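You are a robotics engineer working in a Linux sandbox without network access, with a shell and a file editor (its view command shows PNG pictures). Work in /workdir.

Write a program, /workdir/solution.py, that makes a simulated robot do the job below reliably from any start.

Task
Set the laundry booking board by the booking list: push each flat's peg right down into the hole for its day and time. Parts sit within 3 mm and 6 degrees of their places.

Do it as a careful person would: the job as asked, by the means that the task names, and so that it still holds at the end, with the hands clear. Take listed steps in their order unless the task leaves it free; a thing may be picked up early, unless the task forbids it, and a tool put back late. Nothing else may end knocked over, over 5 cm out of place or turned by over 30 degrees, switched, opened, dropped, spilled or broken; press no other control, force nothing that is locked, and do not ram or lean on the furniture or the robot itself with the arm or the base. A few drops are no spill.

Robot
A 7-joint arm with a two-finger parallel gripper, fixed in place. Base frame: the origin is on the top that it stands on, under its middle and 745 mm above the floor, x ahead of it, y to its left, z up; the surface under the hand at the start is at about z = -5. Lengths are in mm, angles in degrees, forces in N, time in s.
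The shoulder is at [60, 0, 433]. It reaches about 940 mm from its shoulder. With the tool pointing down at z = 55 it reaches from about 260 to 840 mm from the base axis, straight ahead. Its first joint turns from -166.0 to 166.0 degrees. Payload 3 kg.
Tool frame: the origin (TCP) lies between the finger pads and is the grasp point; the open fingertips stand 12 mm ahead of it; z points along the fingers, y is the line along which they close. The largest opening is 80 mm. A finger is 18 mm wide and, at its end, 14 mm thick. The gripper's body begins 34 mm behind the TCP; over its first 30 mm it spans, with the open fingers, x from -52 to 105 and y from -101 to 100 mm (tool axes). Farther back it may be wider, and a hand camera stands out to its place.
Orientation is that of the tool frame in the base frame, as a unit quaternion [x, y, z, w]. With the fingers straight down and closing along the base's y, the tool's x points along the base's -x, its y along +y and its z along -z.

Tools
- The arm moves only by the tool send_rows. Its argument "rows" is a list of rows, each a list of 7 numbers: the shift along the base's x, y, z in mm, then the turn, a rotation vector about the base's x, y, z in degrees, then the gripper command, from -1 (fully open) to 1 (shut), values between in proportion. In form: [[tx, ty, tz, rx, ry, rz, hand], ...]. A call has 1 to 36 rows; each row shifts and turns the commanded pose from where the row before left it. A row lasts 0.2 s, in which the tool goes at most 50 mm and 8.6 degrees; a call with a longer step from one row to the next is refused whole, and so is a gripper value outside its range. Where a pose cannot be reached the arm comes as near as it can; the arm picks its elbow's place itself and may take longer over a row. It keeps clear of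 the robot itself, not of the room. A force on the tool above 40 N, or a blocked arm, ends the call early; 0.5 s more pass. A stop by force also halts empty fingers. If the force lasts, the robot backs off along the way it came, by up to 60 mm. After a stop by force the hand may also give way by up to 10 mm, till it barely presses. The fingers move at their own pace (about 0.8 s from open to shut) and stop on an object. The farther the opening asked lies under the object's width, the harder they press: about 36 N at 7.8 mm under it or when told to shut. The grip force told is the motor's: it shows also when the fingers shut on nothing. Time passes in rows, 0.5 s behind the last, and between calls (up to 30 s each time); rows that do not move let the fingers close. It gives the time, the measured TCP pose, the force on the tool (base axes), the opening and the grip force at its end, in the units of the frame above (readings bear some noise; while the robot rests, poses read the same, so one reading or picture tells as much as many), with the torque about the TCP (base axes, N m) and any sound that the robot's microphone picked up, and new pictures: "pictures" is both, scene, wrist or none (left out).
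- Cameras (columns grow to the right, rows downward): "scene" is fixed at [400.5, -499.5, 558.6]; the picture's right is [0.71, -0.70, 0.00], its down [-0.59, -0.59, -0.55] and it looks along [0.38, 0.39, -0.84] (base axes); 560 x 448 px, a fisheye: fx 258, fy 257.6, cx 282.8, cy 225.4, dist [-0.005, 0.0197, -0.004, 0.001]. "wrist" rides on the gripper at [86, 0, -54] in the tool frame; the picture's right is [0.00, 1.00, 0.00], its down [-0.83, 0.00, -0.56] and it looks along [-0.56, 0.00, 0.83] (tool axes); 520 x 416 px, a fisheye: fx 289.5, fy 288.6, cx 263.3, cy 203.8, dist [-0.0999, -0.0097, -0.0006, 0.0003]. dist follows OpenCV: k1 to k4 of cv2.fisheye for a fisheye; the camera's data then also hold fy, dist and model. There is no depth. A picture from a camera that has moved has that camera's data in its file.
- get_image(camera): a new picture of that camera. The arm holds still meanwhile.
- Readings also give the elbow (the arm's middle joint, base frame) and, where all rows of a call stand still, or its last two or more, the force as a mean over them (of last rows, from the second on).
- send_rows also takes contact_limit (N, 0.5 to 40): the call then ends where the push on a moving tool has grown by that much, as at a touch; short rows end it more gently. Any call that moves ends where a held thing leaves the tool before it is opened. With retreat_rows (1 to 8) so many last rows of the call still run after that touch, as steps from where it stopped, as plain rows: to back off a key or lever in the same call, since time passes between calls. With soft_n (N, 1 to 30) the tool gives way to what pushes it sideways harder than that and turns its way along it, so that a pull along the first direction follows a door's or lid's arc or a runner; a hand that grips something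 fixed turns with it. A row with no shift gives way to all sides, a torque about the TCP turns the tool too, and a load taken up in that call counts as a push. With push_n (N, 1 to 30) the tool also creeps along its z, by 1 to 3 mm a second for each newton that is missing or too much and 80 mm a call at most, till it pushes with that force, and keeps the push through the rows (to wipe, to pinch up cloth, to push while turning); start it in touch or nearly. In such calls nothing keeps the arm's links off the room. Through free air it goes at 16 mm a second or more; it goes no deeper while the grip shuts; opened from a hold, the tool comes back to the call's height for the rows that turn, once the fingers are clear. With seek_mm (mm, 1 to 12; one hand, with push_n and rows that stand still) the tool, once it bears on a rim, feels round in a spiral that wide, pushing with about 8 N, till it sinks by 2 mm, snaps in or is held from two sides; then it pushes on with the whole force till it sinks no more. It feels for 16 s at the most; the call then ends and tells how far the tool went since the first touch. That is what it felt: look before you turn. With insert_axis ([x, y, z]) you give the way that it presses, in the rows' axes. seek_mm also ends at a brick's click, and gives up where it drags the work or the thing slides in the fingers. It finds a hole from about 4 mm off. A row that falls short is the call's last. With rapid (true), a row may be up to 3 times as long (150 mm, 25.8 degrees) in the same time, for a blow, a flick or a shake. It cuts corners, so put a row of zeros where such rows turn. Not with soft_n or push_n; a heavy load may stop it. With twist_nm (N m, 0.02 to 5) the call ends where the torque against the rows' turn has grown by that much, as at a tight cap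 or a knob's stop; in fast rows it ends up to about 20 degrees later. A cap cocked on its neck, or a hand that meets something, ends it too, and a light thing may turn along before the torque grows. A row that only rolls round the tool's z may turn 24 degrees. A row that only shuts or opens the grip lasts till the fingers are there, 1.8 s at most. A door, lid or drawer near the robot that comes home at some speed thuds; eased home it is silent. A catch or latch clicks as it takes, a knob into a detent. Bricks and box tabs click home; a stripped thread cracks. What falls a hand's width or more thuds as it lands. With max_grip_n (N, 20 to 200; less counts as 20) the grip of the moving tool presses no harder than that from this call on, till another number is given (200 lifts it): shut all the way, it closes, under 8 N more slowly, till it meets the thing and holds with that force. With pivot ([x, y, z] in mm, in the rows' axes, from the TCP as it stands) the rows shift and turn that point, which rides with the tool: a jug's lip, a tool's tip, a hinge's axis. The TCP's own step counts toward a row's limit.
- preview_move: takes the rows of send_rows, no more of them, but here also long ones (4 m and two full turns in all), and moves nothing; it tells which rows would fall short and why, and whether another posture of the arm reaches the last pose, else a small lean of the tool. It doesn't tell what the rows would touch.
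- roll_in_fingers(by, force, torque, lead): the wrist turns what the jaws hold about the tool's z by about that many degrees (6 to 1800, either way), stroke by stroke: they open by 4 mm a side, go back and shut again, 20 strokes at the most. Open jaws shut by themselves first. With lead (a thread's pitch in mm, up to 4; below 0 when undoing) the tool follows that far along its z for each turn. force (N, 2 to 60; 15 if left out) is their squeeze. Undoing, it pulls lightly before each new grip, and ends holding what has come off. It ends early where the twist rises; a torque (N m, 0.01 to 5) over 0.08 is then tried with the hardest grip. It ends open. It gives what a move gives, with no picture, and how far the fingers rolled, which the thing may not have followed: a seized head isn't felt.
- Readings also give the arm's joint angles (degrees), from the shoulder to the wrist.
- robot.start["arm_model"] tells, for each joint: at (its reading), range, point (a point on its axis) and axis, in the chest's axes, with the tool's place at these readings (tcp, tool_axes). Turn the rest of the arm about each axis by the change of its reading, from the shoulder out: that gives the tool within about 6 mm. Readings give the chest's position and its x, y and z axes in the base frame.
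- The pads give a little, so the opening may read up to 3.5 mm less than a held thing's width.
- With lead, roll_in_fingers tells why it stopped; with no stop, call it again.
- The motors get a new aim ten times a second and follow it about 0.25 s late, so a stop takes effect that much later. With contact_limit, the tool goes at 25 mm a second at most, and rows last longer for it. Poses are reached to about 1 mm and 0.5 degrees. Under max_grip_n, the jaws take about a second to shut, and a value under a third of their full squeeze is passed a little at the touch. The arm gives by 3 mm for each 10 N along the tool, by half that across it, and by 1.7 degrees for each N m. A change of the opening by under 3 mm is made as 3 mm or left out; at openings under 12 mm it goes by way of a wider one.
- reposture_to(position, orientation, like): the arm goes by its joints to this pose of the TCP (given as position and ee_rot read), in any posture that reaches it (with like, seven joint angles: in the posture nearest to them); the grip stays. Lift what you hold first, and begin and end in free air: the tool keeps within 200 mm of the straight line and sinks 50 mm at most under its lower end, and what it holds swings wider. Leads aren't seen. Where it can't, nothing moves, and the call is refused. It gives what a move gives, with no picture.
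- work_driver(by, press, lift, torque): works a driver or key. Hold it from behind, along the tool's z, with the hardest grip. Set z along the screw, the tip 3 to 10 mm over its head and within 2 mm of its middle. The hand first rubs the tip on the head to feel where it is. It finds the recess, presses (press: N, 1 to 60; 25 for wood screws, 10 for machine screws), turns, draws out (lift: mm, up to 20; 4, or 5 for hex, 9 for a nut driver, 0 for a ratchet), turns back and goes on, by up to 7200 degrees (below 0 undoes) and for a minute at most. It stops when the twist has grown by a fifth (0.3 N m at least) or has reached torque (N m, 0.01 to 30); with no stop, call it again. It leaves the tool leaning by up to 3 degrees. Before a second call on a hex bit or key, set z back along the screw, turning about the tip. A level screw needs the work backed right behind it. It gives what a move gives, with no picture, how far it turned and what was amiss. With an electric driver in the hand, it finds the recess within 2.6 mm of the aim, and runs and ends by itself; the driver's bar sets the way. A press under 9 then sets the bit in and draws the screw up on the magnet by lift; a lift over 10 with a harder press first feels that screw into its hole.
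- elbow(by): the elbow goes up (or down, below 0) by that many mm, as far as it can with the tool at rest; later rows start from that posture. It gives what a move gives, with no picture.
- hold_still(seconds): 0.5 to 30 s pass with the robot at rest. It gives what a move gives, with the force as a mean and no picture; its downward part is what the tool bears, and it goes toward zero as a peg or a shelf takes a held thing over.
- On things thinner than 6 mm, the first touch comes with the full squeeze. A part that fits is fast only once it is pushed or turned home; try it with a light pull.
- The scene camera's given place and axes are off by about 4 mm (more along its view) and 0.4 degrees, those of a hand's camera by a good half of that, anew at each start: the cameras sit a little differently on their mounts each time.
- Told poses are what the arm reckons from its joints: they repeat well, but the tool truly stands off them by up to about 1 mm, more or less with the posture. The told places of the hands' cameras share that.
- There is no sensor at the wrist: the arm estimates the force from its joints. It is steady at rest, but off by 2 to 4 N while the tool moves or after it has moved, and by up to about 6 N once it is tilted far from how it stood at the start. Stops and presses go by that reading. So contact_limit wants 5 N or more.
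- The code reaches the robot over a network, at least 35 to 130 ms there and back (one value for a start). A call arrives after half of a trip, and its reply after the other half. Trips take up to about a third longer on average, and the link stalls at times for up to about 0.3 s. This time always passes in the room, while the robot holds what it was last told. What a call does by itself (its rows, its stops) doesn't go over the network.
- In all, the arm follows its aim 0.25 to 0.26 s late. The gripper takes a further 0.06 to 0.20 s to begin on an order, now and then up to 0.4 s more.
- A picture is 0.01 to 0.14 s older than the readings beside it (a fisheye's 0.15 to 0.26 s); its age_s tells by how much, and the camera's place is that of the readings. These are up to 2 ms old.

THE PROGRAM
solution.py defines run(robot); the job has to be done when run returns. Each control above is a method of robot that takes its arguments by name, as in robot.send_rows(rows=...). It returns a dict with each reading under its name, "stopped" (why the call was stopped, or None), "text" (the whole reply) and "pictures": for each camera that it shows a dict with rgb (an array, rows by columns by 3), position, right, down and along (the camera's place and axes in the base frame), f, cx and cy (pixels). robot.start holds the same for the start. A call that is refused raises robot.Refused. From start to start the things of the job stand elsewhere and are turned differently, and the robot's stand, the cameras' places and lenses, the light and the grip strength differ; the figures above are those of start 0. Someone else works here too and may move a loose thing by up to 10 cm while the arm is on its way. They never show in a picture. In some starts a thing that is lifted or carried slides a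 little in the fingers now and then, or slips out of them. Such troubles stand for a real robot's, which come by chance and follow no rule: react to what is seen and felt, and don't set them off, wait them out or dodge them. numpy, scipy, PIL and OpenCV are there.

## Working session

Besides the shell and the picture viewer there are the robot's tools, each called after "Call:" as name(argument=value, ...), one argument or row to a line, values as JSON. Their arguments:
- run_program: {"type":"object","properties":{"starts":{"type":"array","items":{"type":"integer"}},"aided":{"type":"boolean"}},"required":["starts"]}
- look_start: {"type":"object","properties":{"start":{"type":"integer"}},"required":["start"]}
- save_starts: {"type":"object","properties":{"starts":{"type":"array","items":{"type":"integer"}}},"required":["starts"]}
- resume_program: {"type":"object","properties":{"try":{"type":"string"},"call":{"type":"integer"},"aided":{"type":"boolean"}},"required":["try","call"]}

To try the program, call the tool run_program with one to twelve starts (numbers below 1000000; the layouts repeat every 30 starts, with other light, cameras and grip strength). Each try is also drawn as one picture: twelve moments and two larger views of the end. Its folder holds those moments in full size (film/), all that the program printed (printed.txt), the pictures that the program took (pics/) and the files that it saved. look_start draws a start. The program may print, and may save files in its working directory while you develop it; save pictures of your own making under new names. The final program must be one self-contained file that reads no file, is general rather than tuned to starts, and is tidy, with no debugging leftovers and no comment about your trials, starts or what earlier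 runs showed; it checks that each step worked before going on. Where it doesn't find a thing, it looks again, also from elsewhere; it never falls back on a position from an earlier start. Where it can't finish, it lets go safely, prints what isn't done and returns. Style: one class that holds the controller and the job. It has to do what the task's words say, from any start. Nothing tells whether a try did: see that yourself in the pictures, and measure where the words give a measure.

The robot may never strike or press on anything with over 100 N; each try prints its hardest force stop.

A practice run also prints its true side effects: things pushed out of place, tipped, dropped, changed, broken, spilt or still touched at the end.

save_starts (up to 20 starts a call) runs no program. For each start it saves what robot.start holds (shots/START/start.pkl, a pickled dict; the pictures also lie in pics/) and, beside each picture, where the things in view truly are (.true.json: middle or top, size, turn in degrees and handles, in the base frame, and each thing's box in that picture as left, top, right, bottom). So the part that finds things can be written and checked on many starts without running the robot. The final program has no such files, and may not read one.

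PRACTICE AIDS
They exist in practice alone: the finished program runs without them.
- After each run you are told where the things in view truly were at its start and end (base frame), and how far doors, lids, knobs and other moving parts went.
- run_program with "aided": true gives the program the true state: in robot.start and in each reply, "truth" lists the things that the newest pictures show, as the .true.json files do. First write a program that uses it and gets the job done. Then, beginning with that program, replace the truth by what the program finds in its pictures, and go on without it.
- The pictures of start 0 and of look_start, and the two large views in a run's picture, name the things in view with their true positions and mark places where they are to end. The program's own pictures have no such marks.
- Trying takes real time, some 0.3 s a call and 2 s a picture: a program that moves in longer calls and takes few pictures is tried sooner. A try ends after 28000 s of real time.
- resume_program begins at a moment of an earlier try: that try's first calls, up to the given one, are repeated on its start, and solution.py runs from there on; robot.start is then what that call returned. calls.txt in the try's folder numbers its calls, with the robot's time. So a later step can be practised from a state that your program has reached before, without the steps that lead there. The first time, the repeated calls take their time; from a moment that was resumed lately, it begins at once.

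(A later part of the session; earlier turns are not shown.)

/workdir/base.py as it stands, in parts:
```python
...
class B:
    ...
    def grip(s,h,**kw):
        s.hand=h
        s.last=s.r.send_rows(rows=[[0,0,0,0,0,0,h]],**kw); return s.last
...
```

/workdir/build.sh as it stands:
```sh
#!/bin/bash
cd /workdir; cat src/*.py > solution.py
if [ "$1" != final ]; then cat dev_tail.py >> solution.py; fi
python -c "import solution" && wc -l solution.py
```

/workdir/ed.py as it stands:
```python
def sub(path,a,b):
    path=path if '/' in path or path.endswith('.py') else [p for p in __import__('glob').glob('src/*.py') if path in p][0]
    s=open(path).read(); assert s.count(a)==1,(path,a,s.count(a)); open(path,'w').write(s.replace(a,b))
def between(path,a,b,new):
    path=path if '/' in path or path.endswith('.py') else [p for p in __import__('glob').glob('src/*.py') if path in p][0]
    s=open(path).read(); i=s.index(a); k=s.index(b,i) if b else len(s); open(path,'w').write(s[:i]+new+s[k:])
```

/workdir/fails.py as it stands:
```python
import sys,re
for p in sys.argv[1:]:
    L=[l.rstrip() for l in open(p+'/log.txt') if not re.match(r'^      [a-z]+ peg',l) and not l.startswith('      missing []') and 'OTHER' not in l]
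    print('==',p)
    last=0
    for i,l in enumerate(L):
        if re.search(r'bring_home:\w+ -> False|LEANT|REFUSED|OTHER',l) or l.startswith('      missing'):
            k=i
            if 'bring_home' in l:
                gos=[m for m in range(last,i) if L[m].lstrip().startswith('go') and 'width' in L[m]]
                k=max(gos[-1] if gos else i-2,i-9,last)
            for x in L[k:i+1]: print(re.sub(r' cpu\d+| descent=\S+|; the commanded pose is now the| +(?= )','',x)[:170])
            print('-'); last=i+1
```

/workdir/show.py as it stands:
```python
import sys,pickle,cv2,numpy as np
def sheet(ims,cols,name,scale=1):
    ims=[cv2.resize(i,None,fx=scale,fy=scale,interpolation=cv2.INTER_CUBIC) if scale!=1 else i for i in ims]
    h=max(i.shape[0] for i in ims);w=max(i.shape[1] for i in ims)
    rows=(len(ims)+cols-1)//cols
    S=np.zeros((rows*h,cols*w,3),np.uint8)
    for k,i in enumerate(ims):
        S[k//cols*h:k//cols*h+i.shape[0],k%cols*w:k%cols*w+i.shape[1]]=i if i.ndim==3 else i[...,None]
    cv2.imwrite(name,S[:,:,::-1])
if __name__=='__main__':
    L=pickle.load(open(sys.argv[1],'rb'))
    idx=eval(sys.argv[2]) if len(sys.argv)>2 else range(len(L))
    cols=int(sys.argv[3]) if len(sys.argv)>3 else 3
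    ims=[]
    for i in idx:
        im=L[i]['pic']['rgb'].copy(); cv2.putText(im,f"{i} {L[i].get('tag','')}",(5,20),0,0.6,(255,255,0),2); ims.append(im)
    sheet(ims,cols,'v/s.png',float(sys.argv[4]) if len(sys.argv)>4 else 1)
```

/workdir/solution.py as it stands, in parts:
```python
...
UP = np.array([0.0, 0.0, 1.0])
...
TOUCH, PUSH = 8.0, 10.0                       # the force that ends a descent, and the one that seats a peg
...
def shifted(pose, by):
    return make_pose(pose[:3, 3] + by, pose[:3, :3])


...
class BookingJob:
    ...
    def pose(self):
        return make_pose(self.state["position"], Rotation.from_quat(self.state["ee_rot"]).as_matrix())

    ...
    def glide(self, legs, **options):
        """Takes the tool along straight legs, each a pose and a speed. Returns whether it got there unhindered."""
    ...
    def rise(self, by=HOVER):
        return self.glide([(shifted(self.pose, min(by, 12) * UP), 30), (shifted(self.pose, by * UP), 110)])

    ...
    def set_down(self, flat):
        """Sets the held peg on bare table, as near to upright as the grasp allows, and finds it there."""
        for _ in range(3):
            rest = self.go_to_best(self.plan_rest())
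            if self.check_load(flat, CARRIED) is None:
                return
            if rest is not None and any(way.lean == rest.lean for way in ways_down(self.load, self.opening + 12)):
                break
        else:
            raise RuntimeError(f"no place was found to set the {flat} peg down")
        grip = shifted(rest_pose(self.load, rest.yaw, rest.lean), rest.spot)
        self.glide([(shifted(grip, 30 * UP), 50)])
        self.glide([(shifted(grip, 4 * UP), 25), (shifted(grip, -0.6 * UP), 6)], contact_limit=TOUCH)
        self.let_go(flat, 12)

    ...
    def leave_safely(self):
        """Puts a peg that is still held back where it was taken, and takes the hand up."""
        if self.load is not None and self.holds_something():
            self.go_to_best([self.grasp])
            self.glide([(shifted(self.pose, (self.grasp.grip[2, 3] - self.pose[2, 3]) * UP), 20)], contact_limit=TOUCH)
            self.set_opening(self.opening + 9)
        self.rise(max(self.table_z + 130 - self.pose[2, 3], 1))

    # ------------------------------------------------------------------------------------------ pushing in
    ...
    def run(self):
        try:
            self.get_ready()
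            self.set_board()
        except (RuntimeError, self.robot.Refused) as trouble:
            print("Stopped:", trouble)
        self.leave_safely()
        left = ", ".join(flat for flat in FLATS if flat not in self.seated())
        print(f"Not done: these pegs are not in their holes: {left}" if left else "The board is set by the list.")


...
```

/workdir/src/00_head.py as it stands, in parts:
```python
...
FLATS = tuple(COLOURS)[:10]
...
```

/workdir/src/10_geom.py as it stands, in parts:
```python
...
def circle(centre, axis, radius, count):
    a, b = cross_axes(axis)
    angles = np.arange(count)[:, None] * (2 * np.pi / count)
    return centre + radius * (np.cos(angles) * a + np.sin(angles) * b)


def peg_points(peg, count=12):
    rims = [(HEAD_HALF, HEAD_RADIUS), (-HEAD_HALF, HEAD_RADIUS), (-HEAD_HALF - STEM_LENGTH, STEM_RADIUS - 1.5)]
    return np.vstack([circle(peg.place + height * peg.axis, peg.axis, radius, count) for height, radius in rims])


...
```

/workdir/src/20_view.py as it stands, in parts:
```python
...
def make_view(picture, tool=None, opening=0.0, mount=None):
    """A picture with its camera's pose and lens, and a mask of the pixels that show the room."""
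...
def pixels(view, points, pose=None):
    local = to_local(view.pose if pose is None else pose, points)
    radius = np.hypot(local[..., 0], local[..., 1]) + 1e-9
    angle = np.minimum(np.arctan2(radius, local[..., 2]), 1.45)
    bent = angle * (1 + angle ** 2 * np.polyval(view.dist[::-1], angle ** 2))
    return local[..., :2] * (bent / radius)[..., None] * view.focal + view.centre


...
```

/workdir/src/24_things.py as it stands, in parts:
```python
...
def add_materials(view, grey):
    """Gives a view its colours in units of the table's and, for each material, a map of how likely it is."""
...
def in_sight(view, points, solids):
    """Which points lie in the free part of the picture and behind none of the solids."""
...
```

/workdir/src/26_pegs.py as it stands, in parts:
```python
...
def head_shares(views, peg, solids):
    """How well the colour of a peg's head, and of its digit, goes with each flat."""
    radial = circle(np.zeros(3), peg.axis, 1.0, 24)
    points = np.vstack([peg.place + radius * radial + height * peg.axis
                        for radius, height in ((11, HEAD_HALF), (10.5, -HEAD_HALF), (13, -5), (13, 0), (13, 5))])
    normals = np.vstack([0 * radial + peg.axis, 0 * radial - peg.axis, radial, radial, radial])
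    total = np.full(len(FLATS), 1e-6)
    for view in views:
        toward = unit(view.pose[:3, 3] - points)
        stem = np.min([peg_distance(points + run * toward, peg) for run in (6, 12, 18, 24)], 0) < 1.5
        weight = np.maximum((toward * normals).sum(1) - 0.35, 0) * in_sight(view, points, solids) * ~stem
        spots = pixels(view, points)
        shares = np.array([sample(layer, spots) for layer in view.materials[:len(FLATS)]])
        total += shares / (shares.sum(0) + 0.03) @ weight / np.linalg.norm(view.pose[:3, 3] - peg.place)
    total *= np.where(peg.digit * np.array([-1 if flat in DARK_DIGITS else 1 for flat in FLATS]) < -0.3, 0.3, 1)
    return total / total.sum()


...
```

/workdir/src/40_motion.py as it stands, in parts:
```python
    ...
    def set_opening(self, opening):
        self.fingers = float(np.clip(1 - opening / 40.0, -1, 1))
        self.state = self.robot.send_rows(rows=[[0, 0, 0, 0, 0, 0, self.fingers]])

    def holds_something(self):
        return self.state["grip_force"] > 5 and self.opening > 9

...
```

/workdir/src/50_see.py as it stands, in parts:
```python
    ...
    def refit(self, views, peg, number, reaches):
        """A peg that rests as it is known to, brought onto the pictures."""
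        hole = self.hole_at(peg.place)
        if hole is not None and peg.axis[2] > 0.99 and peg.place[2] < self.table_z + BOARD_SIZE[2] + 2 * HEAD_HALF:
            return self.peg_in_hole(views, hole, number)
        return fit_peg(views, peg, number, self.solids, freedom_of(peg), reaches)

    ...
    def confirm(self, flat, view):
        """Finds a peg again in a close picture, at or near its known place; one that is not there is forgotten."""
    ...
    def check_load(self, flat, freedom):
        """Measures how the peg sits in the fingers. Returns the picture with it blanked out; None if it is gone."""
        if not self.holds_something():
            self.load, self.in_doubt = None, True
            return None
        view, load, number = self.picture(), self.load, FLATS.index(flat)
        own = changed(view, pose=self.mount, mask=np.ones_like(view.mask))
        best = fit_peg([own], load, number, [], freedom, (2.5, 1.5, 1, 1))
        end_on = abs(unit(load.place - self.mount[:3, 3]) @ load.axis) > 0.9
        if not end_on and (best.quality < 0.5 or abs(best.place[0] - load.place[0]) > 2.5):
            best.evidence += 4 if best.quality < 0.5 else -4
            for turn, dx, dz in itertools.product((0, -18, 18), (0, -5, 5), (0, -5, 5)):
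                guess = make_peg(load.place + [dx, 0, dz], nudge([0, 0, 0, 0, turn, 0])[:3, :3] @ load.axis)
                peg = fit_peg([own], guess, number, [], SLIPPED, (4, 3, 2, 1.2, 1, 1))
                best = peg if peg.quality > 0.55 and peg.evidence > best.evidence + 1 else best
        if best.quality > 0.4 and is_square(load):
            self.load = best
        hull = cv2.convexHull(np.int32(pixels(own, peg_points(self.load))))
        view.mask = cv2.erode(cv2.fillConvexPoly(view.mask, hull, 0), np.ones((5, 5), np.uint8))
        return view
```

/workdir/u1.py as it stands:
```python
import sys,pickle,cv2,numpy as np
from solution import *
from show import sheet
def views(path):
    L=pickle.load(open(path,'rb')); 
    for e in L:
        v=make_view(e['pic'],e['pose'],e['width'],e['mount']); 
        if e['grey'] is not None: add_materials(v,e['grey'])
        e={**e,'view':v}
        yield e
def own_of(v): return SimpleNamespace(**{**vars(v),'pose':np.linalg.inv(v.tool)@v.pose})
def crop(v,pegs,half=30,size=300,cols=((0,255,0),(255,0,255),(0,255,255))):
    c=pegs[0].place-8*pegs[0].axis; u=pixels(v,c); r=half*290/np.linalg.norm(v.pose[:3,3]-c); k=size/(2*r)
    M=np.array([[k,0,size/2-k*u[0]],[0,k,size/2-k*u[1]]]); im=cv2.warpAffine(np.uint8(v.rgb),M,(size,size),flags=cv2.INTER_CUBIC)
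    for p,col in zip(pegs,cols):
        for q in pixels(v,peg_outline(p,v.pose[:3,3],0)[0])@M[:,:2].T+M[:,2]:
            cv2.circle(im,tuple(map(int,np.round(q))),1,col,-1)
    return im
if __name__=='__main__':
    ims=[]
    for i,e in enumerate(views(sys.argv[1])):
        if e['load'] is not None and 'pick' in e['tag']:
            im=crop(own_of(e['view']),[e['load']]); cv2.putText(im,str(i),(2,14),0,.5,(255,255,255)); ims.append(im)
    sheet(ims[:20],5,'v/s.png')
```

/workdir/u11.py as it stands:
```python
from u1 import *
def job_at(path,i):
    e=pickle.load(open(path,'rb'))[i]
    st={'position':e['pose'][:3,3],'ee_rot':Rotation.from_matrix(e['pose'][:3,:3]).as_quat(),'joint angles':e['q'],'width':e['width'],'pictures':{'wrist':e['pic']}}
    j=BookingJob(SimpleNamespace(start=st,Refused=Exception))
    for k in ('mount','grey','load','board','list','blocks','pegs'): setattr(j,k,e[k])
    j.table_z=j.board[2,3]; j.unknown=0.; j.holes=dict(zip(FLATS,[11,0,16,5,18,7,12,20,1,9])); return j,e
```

```bash
cd /workdir && python fails.py runs/027_start178 runs/027_start208 runs/027_start216 runs/027_start186 | cut -c1-190 | head -110
```

```text
== runs/027_start178
 go 8 {width=26.0 cost=40.1 gap=4.6 opening=40.0 tilt=20} hang 20
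 227s p32 confirm:white -> True peg[810.6 347. 40.2][ 0 0 100] q0.98 e74 l94
 p33 load [-3.1 -0. 8.5] 20.0 -> [-3.7 0.1 8.4] 20.0 q0.65 w25.2
 234s p33 pick:white -> True
 p34 load [-3.7 0.1 8.4] 20.0 -> [-3.7 -0.1 8.2] 20.0 q0.58 w25.2
 go 36 {yaw=20.0 lean=0.0 cost=16.6 tilt=20}
 p35 load [-3.7 -0.1 8.2] 20.0 -> [-3.7 0.1 8.1] 20.0 q0.61 w25.2
 247s p36 confirm:white -> True peg[578.9 109. 32.2][ 0 0 100] q0.82 e68 l112
247s p36 bring_home:white -> False
-
== runs/027_start208
 go 9 {width=26.0 cost=39.9 gap=4.6 opening=40.0 tilt=20} hang 20
 219s p32 confirm:white -> True peg[810.3 345.5 39.5][ 0 0 100] q0.87 e65 l94
 p33 load [-3.1 0. 8.5] 20.0 -> [-2.7 0.6 8.5] 20.0 q0.69 w25.2
 226s p33 pick:white -> True
 p34 load [-2.7 0.6 8.5] 20.0 -> [-2.7 0.6 8.6] 20.0 q0.67 w25.2
 go 36 {yaw=20.0 lean=0.0 cost=16.6 tilt=20}
 p35 load [-2.7 0.6 8.6] 20.0 -> [-2.7 0.5 8.6] 20.0 q0.63 w25.2
 238s p36 confirm:white -> True peg[579.6 108.5 31.5][ 0 0 100] q0.78 e63 l112
238s p36 bring_home:white -> False
-
== runs/027_start216
 go 12 {width=26.0 cost=23.3 gap=7.0 opening=40.0 tilt=0} hang 0
 279s p39 confirm:red -> True peg[614. -16.3 34.4][ 0 0 100] q0.98 e77 l97
 ! 145 send_rows {} stopped in row 4: the held thing left the tool; the commande [614.2 -17.8 99.1] [ 0.3 0.6 -1.3] 0.0
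 p39 load [0. 0. 9.] 0.0 -> LOST w0.0
 286s p39 pick:red -> False
286s p39 bring_home:red -> False
-
 go 3 {width=26.0 cost=136.4 gap=5.6 opening=40.0 tilt=47} hang -43
 404s p55 confirm:brown -> True peg[ 585.2 -148.7 7.4][18 98 0] q0.97 e86 l152
 p55 load [-3.1 -0. 8.4] -43.0 -> LOST w26.2
 411s p55 pick:brown -> False
411s p55 bring_home:brown -> False
-
 go 126 {width=16.0 cost=248.6 gap=4.9 opening=30.0 tilt=62} hang -118
 608s p83 confirm:brown -> True peg[ 663.4 -157.5 4.4][ 0 0 -100] q0.96 e69 l123
 p84 load [-21.9 0. 18.4] -118.0 -> [-21.3 0.2 18.5] -118.0 q0.44 w16.1
 614s p84 pick:brown -> True
 go 24 {yaw=300.0 lean=90.0 cost=19.4 tilt=-28}
 p85 load [-21.3 0.2 18.5] -118.0 -> [-21.3 1. 19.2] -118.0 q0.43 w16.1
 629s p86 confirm:brown -> False None
629s p86 bring_home:brown -> False
-
== runs/027_start186
 go 40 {width=26.0 cost=29.1 gap=3.0 opening=40.0 tilt=0} hang 0
 136s p19 confirm:purple -> True peg[227.5 465.7 36.1][ 0 0 100] q0.98 e77 l97
 p20 load [ 0. -0. 5.] 0.0 -> [-0.1 0.4 5.1] 0.0 q0.92 w25.0
 142s p20 pick:purple -> True
 ! 73 reposture_to {} the held thing left the tool [463.9 290.4 99.9] [-1.7 0.3 0.5] 0.0
 go 36 None
 p20 load [-0.1 0.4 5.1] 0.0 -> LOST w0.0
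146s p20 bring_home:purple -> False
-
 go 7 {width=26.0 cost=133.5 gap=6.1 opening=40.0 tilt=-32} hang 58
 311s p46 confirm:yellow -> True peg[337.6 553.6 9.1][71 71 0] q0.83 e74 l127
 p47 load [ 0.8 -0. 8.9] 58.0 -> [0.5 0.4 8.9] 58.0 q0.89 w25.0
 318s p47 pick:yellow -> True
 ! 167 reposture_to {} the held thing left the tool [ 51. 525.6 82.1] [-0.6 -0.8 0.8] 0.0
 go 40 None
 p47 load [0.5 0.4 8.9] 58.0 -> LOST w0.0
328s p47 bring_home:yellow -> False
-
 go 1 {width=16.0 cost=238.7 gap=4.9 opening=30.0 tilt=62} hang -118
 432s p62 confirm:brown -> True peg[490.5 -47.9 6.1][ 0 0 -100] q0.89 e59 l122
 p63 load [-21.9 0. 18.4] -118.0 -> [-21.4 0.2 18.5] -118.0 q0.49 w15.9
 439s p63 pick:brown -> True
 ! 223 reposture_to {} the held thing left the tool [ 573.1 -158.5 57. ] [-2.1 -2.9 1.7] 0.0
 go 21 None
 p63 load [-21.4 0.2 18.5] -118.0 -> LOST w0.0
449s p63 bring_home:brown -> False
-
 go 40 {width=26.0 cost=16.2 gap=7.0 opening=40.0 tilt=0} hang 0
 500s p73 confirm:purple -> True peg[415.1 345.4 60.1][ 0 0 100] q0.79 e72 l132
 p74 load [-0. 0. 5.] 0.0 -> [-0.9 0.4 5. ] 0.0 q0.76 w25.0
 507s p74 pick:purple -> True
 ! 247 reposture_to {} the held thing left the tool [509.6 213.1 100. ] [-1.1 -0.3 0.4] 0.0
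 go 36 None
 p74 load [-0.9 0.4 5. ] 0.0 -> LOST w0.0
509s p74 bring_home:purple -> False
-
 go 40 {width=26.0 cost=16.2 gap=7.0 opening=40.0 tilt=0} hang 0
 731s p108 confirm:brown -> True peg[ 587.5 -148. 28.1][ 0 0 100] q0.77 e68 l132
 p109 load [-0. -0. 5.] 0.0 -> [-0. 0.5 5.1] 0.0 q0.75 w25.0
 738s p109 pick:brown -> True
 p110 load [-0. 0.5 5.1] 0.0 -> [-1.1 0.4 12.3] 1.8 q0.81 w24.8
 go 40 {yaw=320.0 lean=0.0 cost=24.5 tilt=2}
 p111 load [-1.1 0.4 12.3] 1.8 -> [-1.1 0.3 12.4] 1.8 q0.78 w24.8
 756s p112 confirm:brown -> True peg[ 15.8 423.1 28.1][ 0 0 100] q0.80 e71 l128
756s p112 bring_home:brown -> False
-
```

```bash
cd /workdir && python - <<'EOF'
import pickle,numpy as np
np.set_printoptions(precision=1,suppress=True,linewidth=200)
C=pickle.load(open('runs/027_start216/calls.pkl','rb'))
for i,c in enumerate(C):
    if c[3] is not None and 402<c[7]<418: print(i+1,c[0],np.array(c[4]),np.array(c[5]),c[6],c[7],c[8],{k:v for k,v in c[1].items() if k not in('rows','position','orientation','like')})
EOF
grep -n -A22 'LOST w26.2' runs/027_start216/log.txt | cut -c1-170; grep -h 'LOST' runs/02[3-7]*/log.txt | awk '{print $NF}' | sort | uniq -c; grep -n ' 40[4-9]\| 41[0-4]' runs/027_start216/calls.txt | cut -c1-300 | head -12
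```

```text
200 reposture_to [ 585.9 -144.4   70.7] [0.7 0.2 4.9] 28.1 402.8 bring_home:brown/pick:brown {}
201 send_rows [ 585.7 -144.3   70.6] [0.8 0.2 5.1] 40.1 403.9 bring_home:brown/pick:brown {}
202 send_rows [ 586.5 -144.8   64.6] [ 0.9 -0.3  4.1] 40.1 404.9 bring_home:brown/pick:brown {}
203 send_rows [ 585.5 -144.9   15. ] [ 0.  -0.4  4.4] 40.1 408.0 bring_home:brown/pick:brown {'contact_limit': 8.0}
204 send_rows [ 585.4 -144.9   15. ] [-0.1 -0.4  4.4] 25.0 409.2 bring_home:brown/pick:brown {}
205 send_rows [ 585.6 -145.    69.7] [ 0.8 -0.7  1. ] 26.2 410.6 bring_home:brown/pick:brown {}
206 reposture_to [ 585.7 -144.9   69.4] [ 0.7 -0.8  1.1] 0.0 411.5 survey {}
207 reposture_to [ 628.9 -103.   171.2] [ 1.1 -1.5  1.7] 0.0 412.8 survey {}
208 reposture_to [649.7 -45.  279.3] [0.2 0.7 1.8] 0.0 414.9 survey {}
209 reposture_to [714.6 145.4 279.5] [ 0.  -0.6  1.9] 0.0 416.8 survey {}
101:  p55 load [-3.1 -0.   8.4] -43.0 -> LOST w26.2
102- 411s p55 pick:brown -> False  cpu2
103-411s p55 bring_home:brown -> False  cpu4
104-   ! 206 reposture_to {} the held thing left the tool; the commanded pose is now the   [ 585.7 -144.9   69.4] [ 0.7 -0.8  1.1] 0.0
105-436s p63 survey -> None 
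106-      green peg[514.9 285.9  36.4][  0   0 100] q0.94 e90 l380 board[-61.8 -76.5  42. ]
107-      purple peg[508.6 214.9  36.4][  0   0 100] q0.94 e88 l383 board[-107.6  -21.9   42. ]
108-      blue peg[346.6 377.2  36.4][  0   0 100] q0.93 e81 l346 board[121.7 -22.1  42. ]
109-      orange peg[443.8 279.9  36.4][  0   0 100] q0.84 e78 l377 board[-15.7 -22.   42. ]
110-      yellow peg[336.2 552.6   7.4][70 72  0] q0.94 e78 l575 board[ 253.1 -138.8   13. ]
111-      black peg[340.5 306.4  36.4][  0   0 100] q0.78 e76 l379 board[76.  32.3 42. ]
112-      red peg[613.4 -16.9  34.4][  0   0 100] q0.93 e64 l276 board[-345.6   68.    40. ]
113-      brown peg[ 663.8 -159.     4.4][   0    0 -100] q0.84 e46 l316 board[-481.7  132.8   10. ]
114-      pink peg[165.3 552.6  26.4][  0   0 100] q0.85 e48 l315 board[374. -18.  32.]
115-      white peg[275.7 371.8  36.4][  0   0 100] q0.53 e46 l336 board[168.1  31.9  42. ]
116-      missing [] blocks [array([300.2,   0.5,   0. ]), array([-312.1,    2.3,    0. ])] cpu24
117-  462s p64 confirm:yellow -> True peg[335.7 552.7   7.4][70 72  0] q0.98 e86 l150 cpu0
118-  go 8 {width=26.0 cost=135.9 gap=6.1 opening=40.0 descent=55.0 tilt=-32} hang 58
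119-  473s p65 confirm:yellow -> True peg[336.4 552.    7.4][70 72  0] q0.79 e69 l126 cpu0
120-  p66 load [0.8 0.  8.9] 58.0 -> [0.2 0.4 8.9] 58.0 q0.84 w25.0
121- 480s p66 pick:yellow -> True  cpu2
122-  go 40 {yaw=300.0 lean=0.0 cost=30.7 descent=40.0 tilt=58} 
123-  p67 load [0.2 0.4 8.9] 58.0 -> [0.2 0.4 9. ] 58.0 q0.99 w25.0
     28 w0.0
      1 w0.7
      1 w26.2
256:256 404.0 s get_image
257:257 404.9 s send_rows
258:258 408.0 s send_rows
259:259 409.2 s send_rows
260:260 410.6 s send_rows
261:261 411.5 s reposture_to
262:262 412.8 s reposture_to
263:263 414.9 s reposture_to
```

```bash
cd /workdir && cat > u19.py <<'EOF'
from u1 import *
ims=[]
for p,i in (('runs/027_start216/log.pkl',85),('runs/025_start127/log.pkl',71),('runs/025_start125/log.pkl',113)):
    L=pickle.load(open(p,'rb'))
    for k in (i-1,i):
        e=L[k]; v=make_view(e['pic'],e['pose'],e['width'],e['mount']); im=np.uint8(v.rgb*(0.6+0.4*v.mask[...,None]))
        for f,g in e['pegs'].items():
            for q in pixels(v,peg_points(g)): cv2.circle(im,tuple(map(int,q)),1,(0,255,0),-1)
        ims.append(im)
sheet(ims,4,'v/s.png')
EOF
python u19.py; grep -A12 'p72 confirm:white' runs/025_start127/log.txt | grep white;  grep -A14 'p86 confirm:brown' runs/027_start216/log.txt | grep brown; grep -B6 -A14 'p114 confirm:white' runs/025_start125/log.txt | grep white
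```

```text
   478s p72 confirm:white -> False None cpu0
478s p72 bring_home:white -> False  cpu2
      white peg[311.6 346.1   8. ][-76 -65   0] q0.93 e69 l394 board[449.1 147.9  13. ]
   629s p86 confirm:brown -> False None cpu0
629s p86 bring_home:brown -> False  cpu3
      brown peg[ 588.6 -147.2    7.4][-50  87   0] q0.88 e73 l455 board[-420.2  177.6   13. ]
      white peg[ 69.4 496.1   7.9][ 63 -77   0] q0.83 e70 l582 board[466.4  56.4  13. ]
  785s p113 confirm:white -> True peg[ 69.6 495.6   7.9][ 61 -79   0] q0.97 e85 l150 cpu0
  790s p114 confirm:white -> False None cpu0
 790s p114 pick:white -> False  cpu2
790s p114 bring_home:white -> False  cpu2
      white peg[104.9 590.6   7.9][-78 -62   0] q0.87 e63 l540 board[505.  -36.9  13. ]
```

View /workdir/v/s.png

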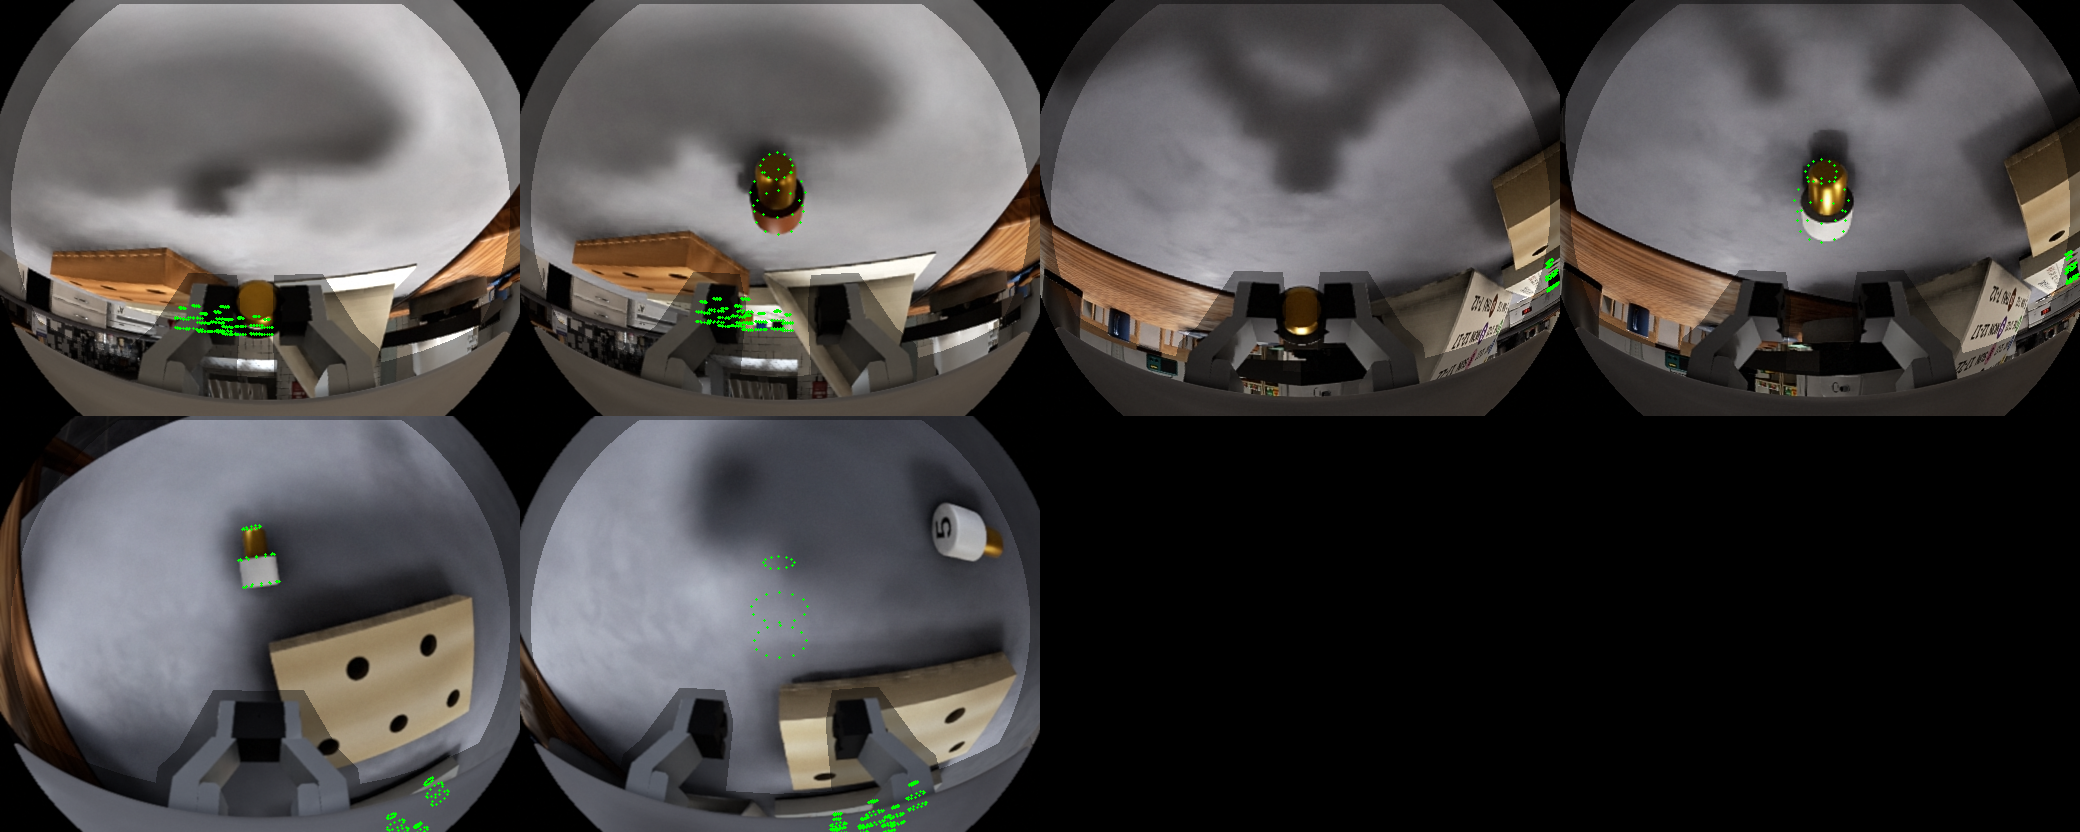

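```bash
cd /workdir && cat > u20.py <<'EOF'
from u11 import *
np.set_printoptions(precision=2,suppress=True,linewidth=200)
for p,i,f in (('runs/027_start216/log.pkl',85,'brown'),('runs/025_start127/log.pkl',71,'white')):
    j,e=job_at(p,i); v=add_materials(make_view(e['pic'],e['pose'],e['width'],e['mount']),e['grey'])
    g=j.refit([v],j.pegs[f],FLATS.index(f),(5,3,2,1.5)); print(f,g.evidence,head_shares([v],g,j.solids))
    j.off_table=None; print(j.confirm(f,v))
EOF
python u20.py; python - <<'EOF'
from ed import *
sub('26_pegs','''    total = np.full(len(FLATS), 1e-6)
''','''    lit = np.repeat([1, max(-peg.axis[2], 0.1), 1, 1, 1], len(radial))  # the underside is in shade unless it is up
    total = np.full(len(FLATS), 1e-6)
''')
sub('26_pegs','in_sight(view, points, solids) * ~stem','in_sight(view, points, solids) * ~stem * lit')
sub('50_see','''        if not self.holds_something():
            self.load, self.in_doubt = None, True
''','''        if not self.holds_something():
            self.set_opening(0)
        if not self.holds_something():
            self.load, self.in_doubt = None, True
''')
EOF
./build.sh; python u20.py
```

```text
brown 50.525605828649 [0.01 0.   0.   0.   0.   0.   0.83 0.   0.01 0.14]
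False
white 51.1698083135673 [0.   0.   0.   0.   0.12 0.   0.85 0.01 0.   0.01]
False
1821 solution.py
brown 50.525605828649 [0.01 0.   0.   0.   0.   0.02 0.63 0.01 0.   0.31]
True
white 51.1698083135673 [0.   0.   0.   0.   0.56 0.   0.42 0.01 0.   0.  ]
True
```

```bash
cd /workdir && python - <<'EOF'
from ed import *
sub('60_job','''            raise RuntimeError(f"no place was found to set the {flat} peg down")
''','''            self.leave_safely()
            return
''')
sub('60_job','''            self.set_opening(self.opening + 9)
        self.rise(max''','''            self.set_opening(self.opening + 9)
        self.load, self.in_doubt = None, True
        self.rise(max''')
sub('60_job','''            self.glide([(shifted(self.pose, (self.grasp.grip[2, 3] - self.pose[2, 3]) * UP), 20)], contact_limit=TOUCH)
''','''            drop = self.pose[2, 3] - self.grasp.grip[2, 3]
            self.glide([(shifted(self.pose, -drop * UP), 20)], contact_limit=TOUCH)
''')
sub('60_job','''        except (RuntimeError, self.robot.Refused) as trouble:
''','''        except Exception as trouble:  # whatever it is, the hand has to let go and get clear
''')
EOF
./build.sh final; grep -n 'print(\|open(\|pickle\|time\.' solution.py; sed -n '/^class BookingJob/,/what is in the way/p' solution.py; tail -45 solution.py; awk 'length>120' solution.py | wc -l; head -c 0 /dev/null; sed -n 66,82p solution.py
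```

```text
1736 solution.py
1729:            print("Stopped:", trouble)
1732:        print(f"Not done: these pegs are not in their holes: {left}" if left else "The board is set by the list.")
class BookingJob:
    """The robot's controller, what it knows of the table, and the job."""

    def __init__(self, robot):
        self.robot, self.state = robot, robot.start
        self.random = np.random.default_rng(0)
        self.fingers = -1.0               # the gripper's last command
        self.load = None                  # the peg in the fingers, in the tool's frame
        self.grasp = None                 # how and where it was taken
        self.in_doubt = True              # whether something on the table is not where it was thought to be
        self.grey = None                  # the table's colour in the hand camera
        self.table_z = -2.5               # rough until the board has been measured
        self.unknown = LIST_SIZE[2] + 10  # the height up to which things may stand that are not known yet
        self.mount = np.linalg.inv(self.pose) @ camera_pose(self.state["pictures"]["wrist"])  # the camera on the tool
        self.board = self.list = self.map = self.off_table = None
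        self.blocks, self.pegs, self.holes, self.views = [], {}, {}, []
        self.surveys = 0
        self.failures = dict.fromkeys(FLATS, 0)

    # ------------------------------------------------------------------------------------------ what is in the way
                self.set_down(flat)
            if ready or self.in_doubt:
                break
        return flat in self.seated()

    def get_ready(self):
        """Finds the board and the list, measures the board, and reads the list."""
        pictures = self.state["pictures"]
        views = [make_view(pictures["scene"]), make_view(pictures["wrist"], self.pose, self.opening, self.mount)]
        self.rise(max(370 - self.pose[2, 3], 1))
        overview = self.find_board(views)
        list_view = self.find_list()
        self.unknown = 70.0
        self.read_list(list_view, self.calibrate([overview, list_view]))
        self.grey = table_colour(overview, self.board)

    def set_board(self):
        """Moves pegs until a look over the table shows them all in their holes, or three looks show nothing to do."""
        looks = 0
        for _ in range(160):
            flat = None if self.in_doubt else self.next_flat()
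            if flat is not None:
                looks = 0
                if not self.bring_home(flat):
                    self.failures[flat] += 1
            elif looks == 3 or (looks and len(self.seated()) == len(FLATS)):
                return
            else:
                self.survey(thorough=looks > 0)
                looks += 1
                self.in_doubt = looks < 3 and len(self.pegs) < len(FLATS)

    def run(self):
        try:
            self.get_ready()
            self.set_board()
        except Exception as trouble:  # whatever it is, the hand has to let go and get clear
            print("Stopped:", trouble)
        self.leave_safely()
        left = ", ".join(flat for flat in FLATS if flat not in self.seated())
        print(f"Not done: these pegs are not in their holes: {left}" if left else "The board is set by the list.")


def run(robot):
    BookingJob(robot).run()
0
# How far a fit may shift a peg along x, y, z and turn it about them.
STANDING, LYING, LOOSE, IN_HOLE = (5, 5, 0, 0, 0, 0), (5, 5, 0, 0, 0, 15), (5, 5, 4, 12, 12, 12), (0.4, 0.4, 0, 0, 0, 0)
GRASPED, CARRIED, SLIPPED = (1, 1, 0.2, 0, 0, 0), (0.2, 1, 1, 0, 0, 0), (3, 1, 3, 0, 6, 0)  # in the tool's frame

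JOINT_LEG = 24.0                              # the most that a joint turns in one call
HOVER = 55.0                                  # how far above a grasp or a release the hand stops to look
MOST_FAILURES = 12                            # for one peg, before it is given up
TOUCH, PUSH = 8.0, 10.0                       # the force that ends a descent, and the one that seats a peg
MAP_X, MAP_Y = np.arange(-840, 840, 6.0), np.arange(-720, 660, 6.0)  # the map of the table, about the board
SURVEY = [(-380, 120), (-380, -100), (-230, 0), (0, -230), (230, 0), (380, -100), (380, 120)]
FAR_SURVEY = [(400, 290), (480, -280), (200, -340), (-200, -340), (-480, -280), (-400, 290)]


# ---------------------------------------------------------------------------------------------- geometry

def unit(v):
    return v / (np.linalg.norm(v, axis=-1, keepdims=True) + 1e-12)
```

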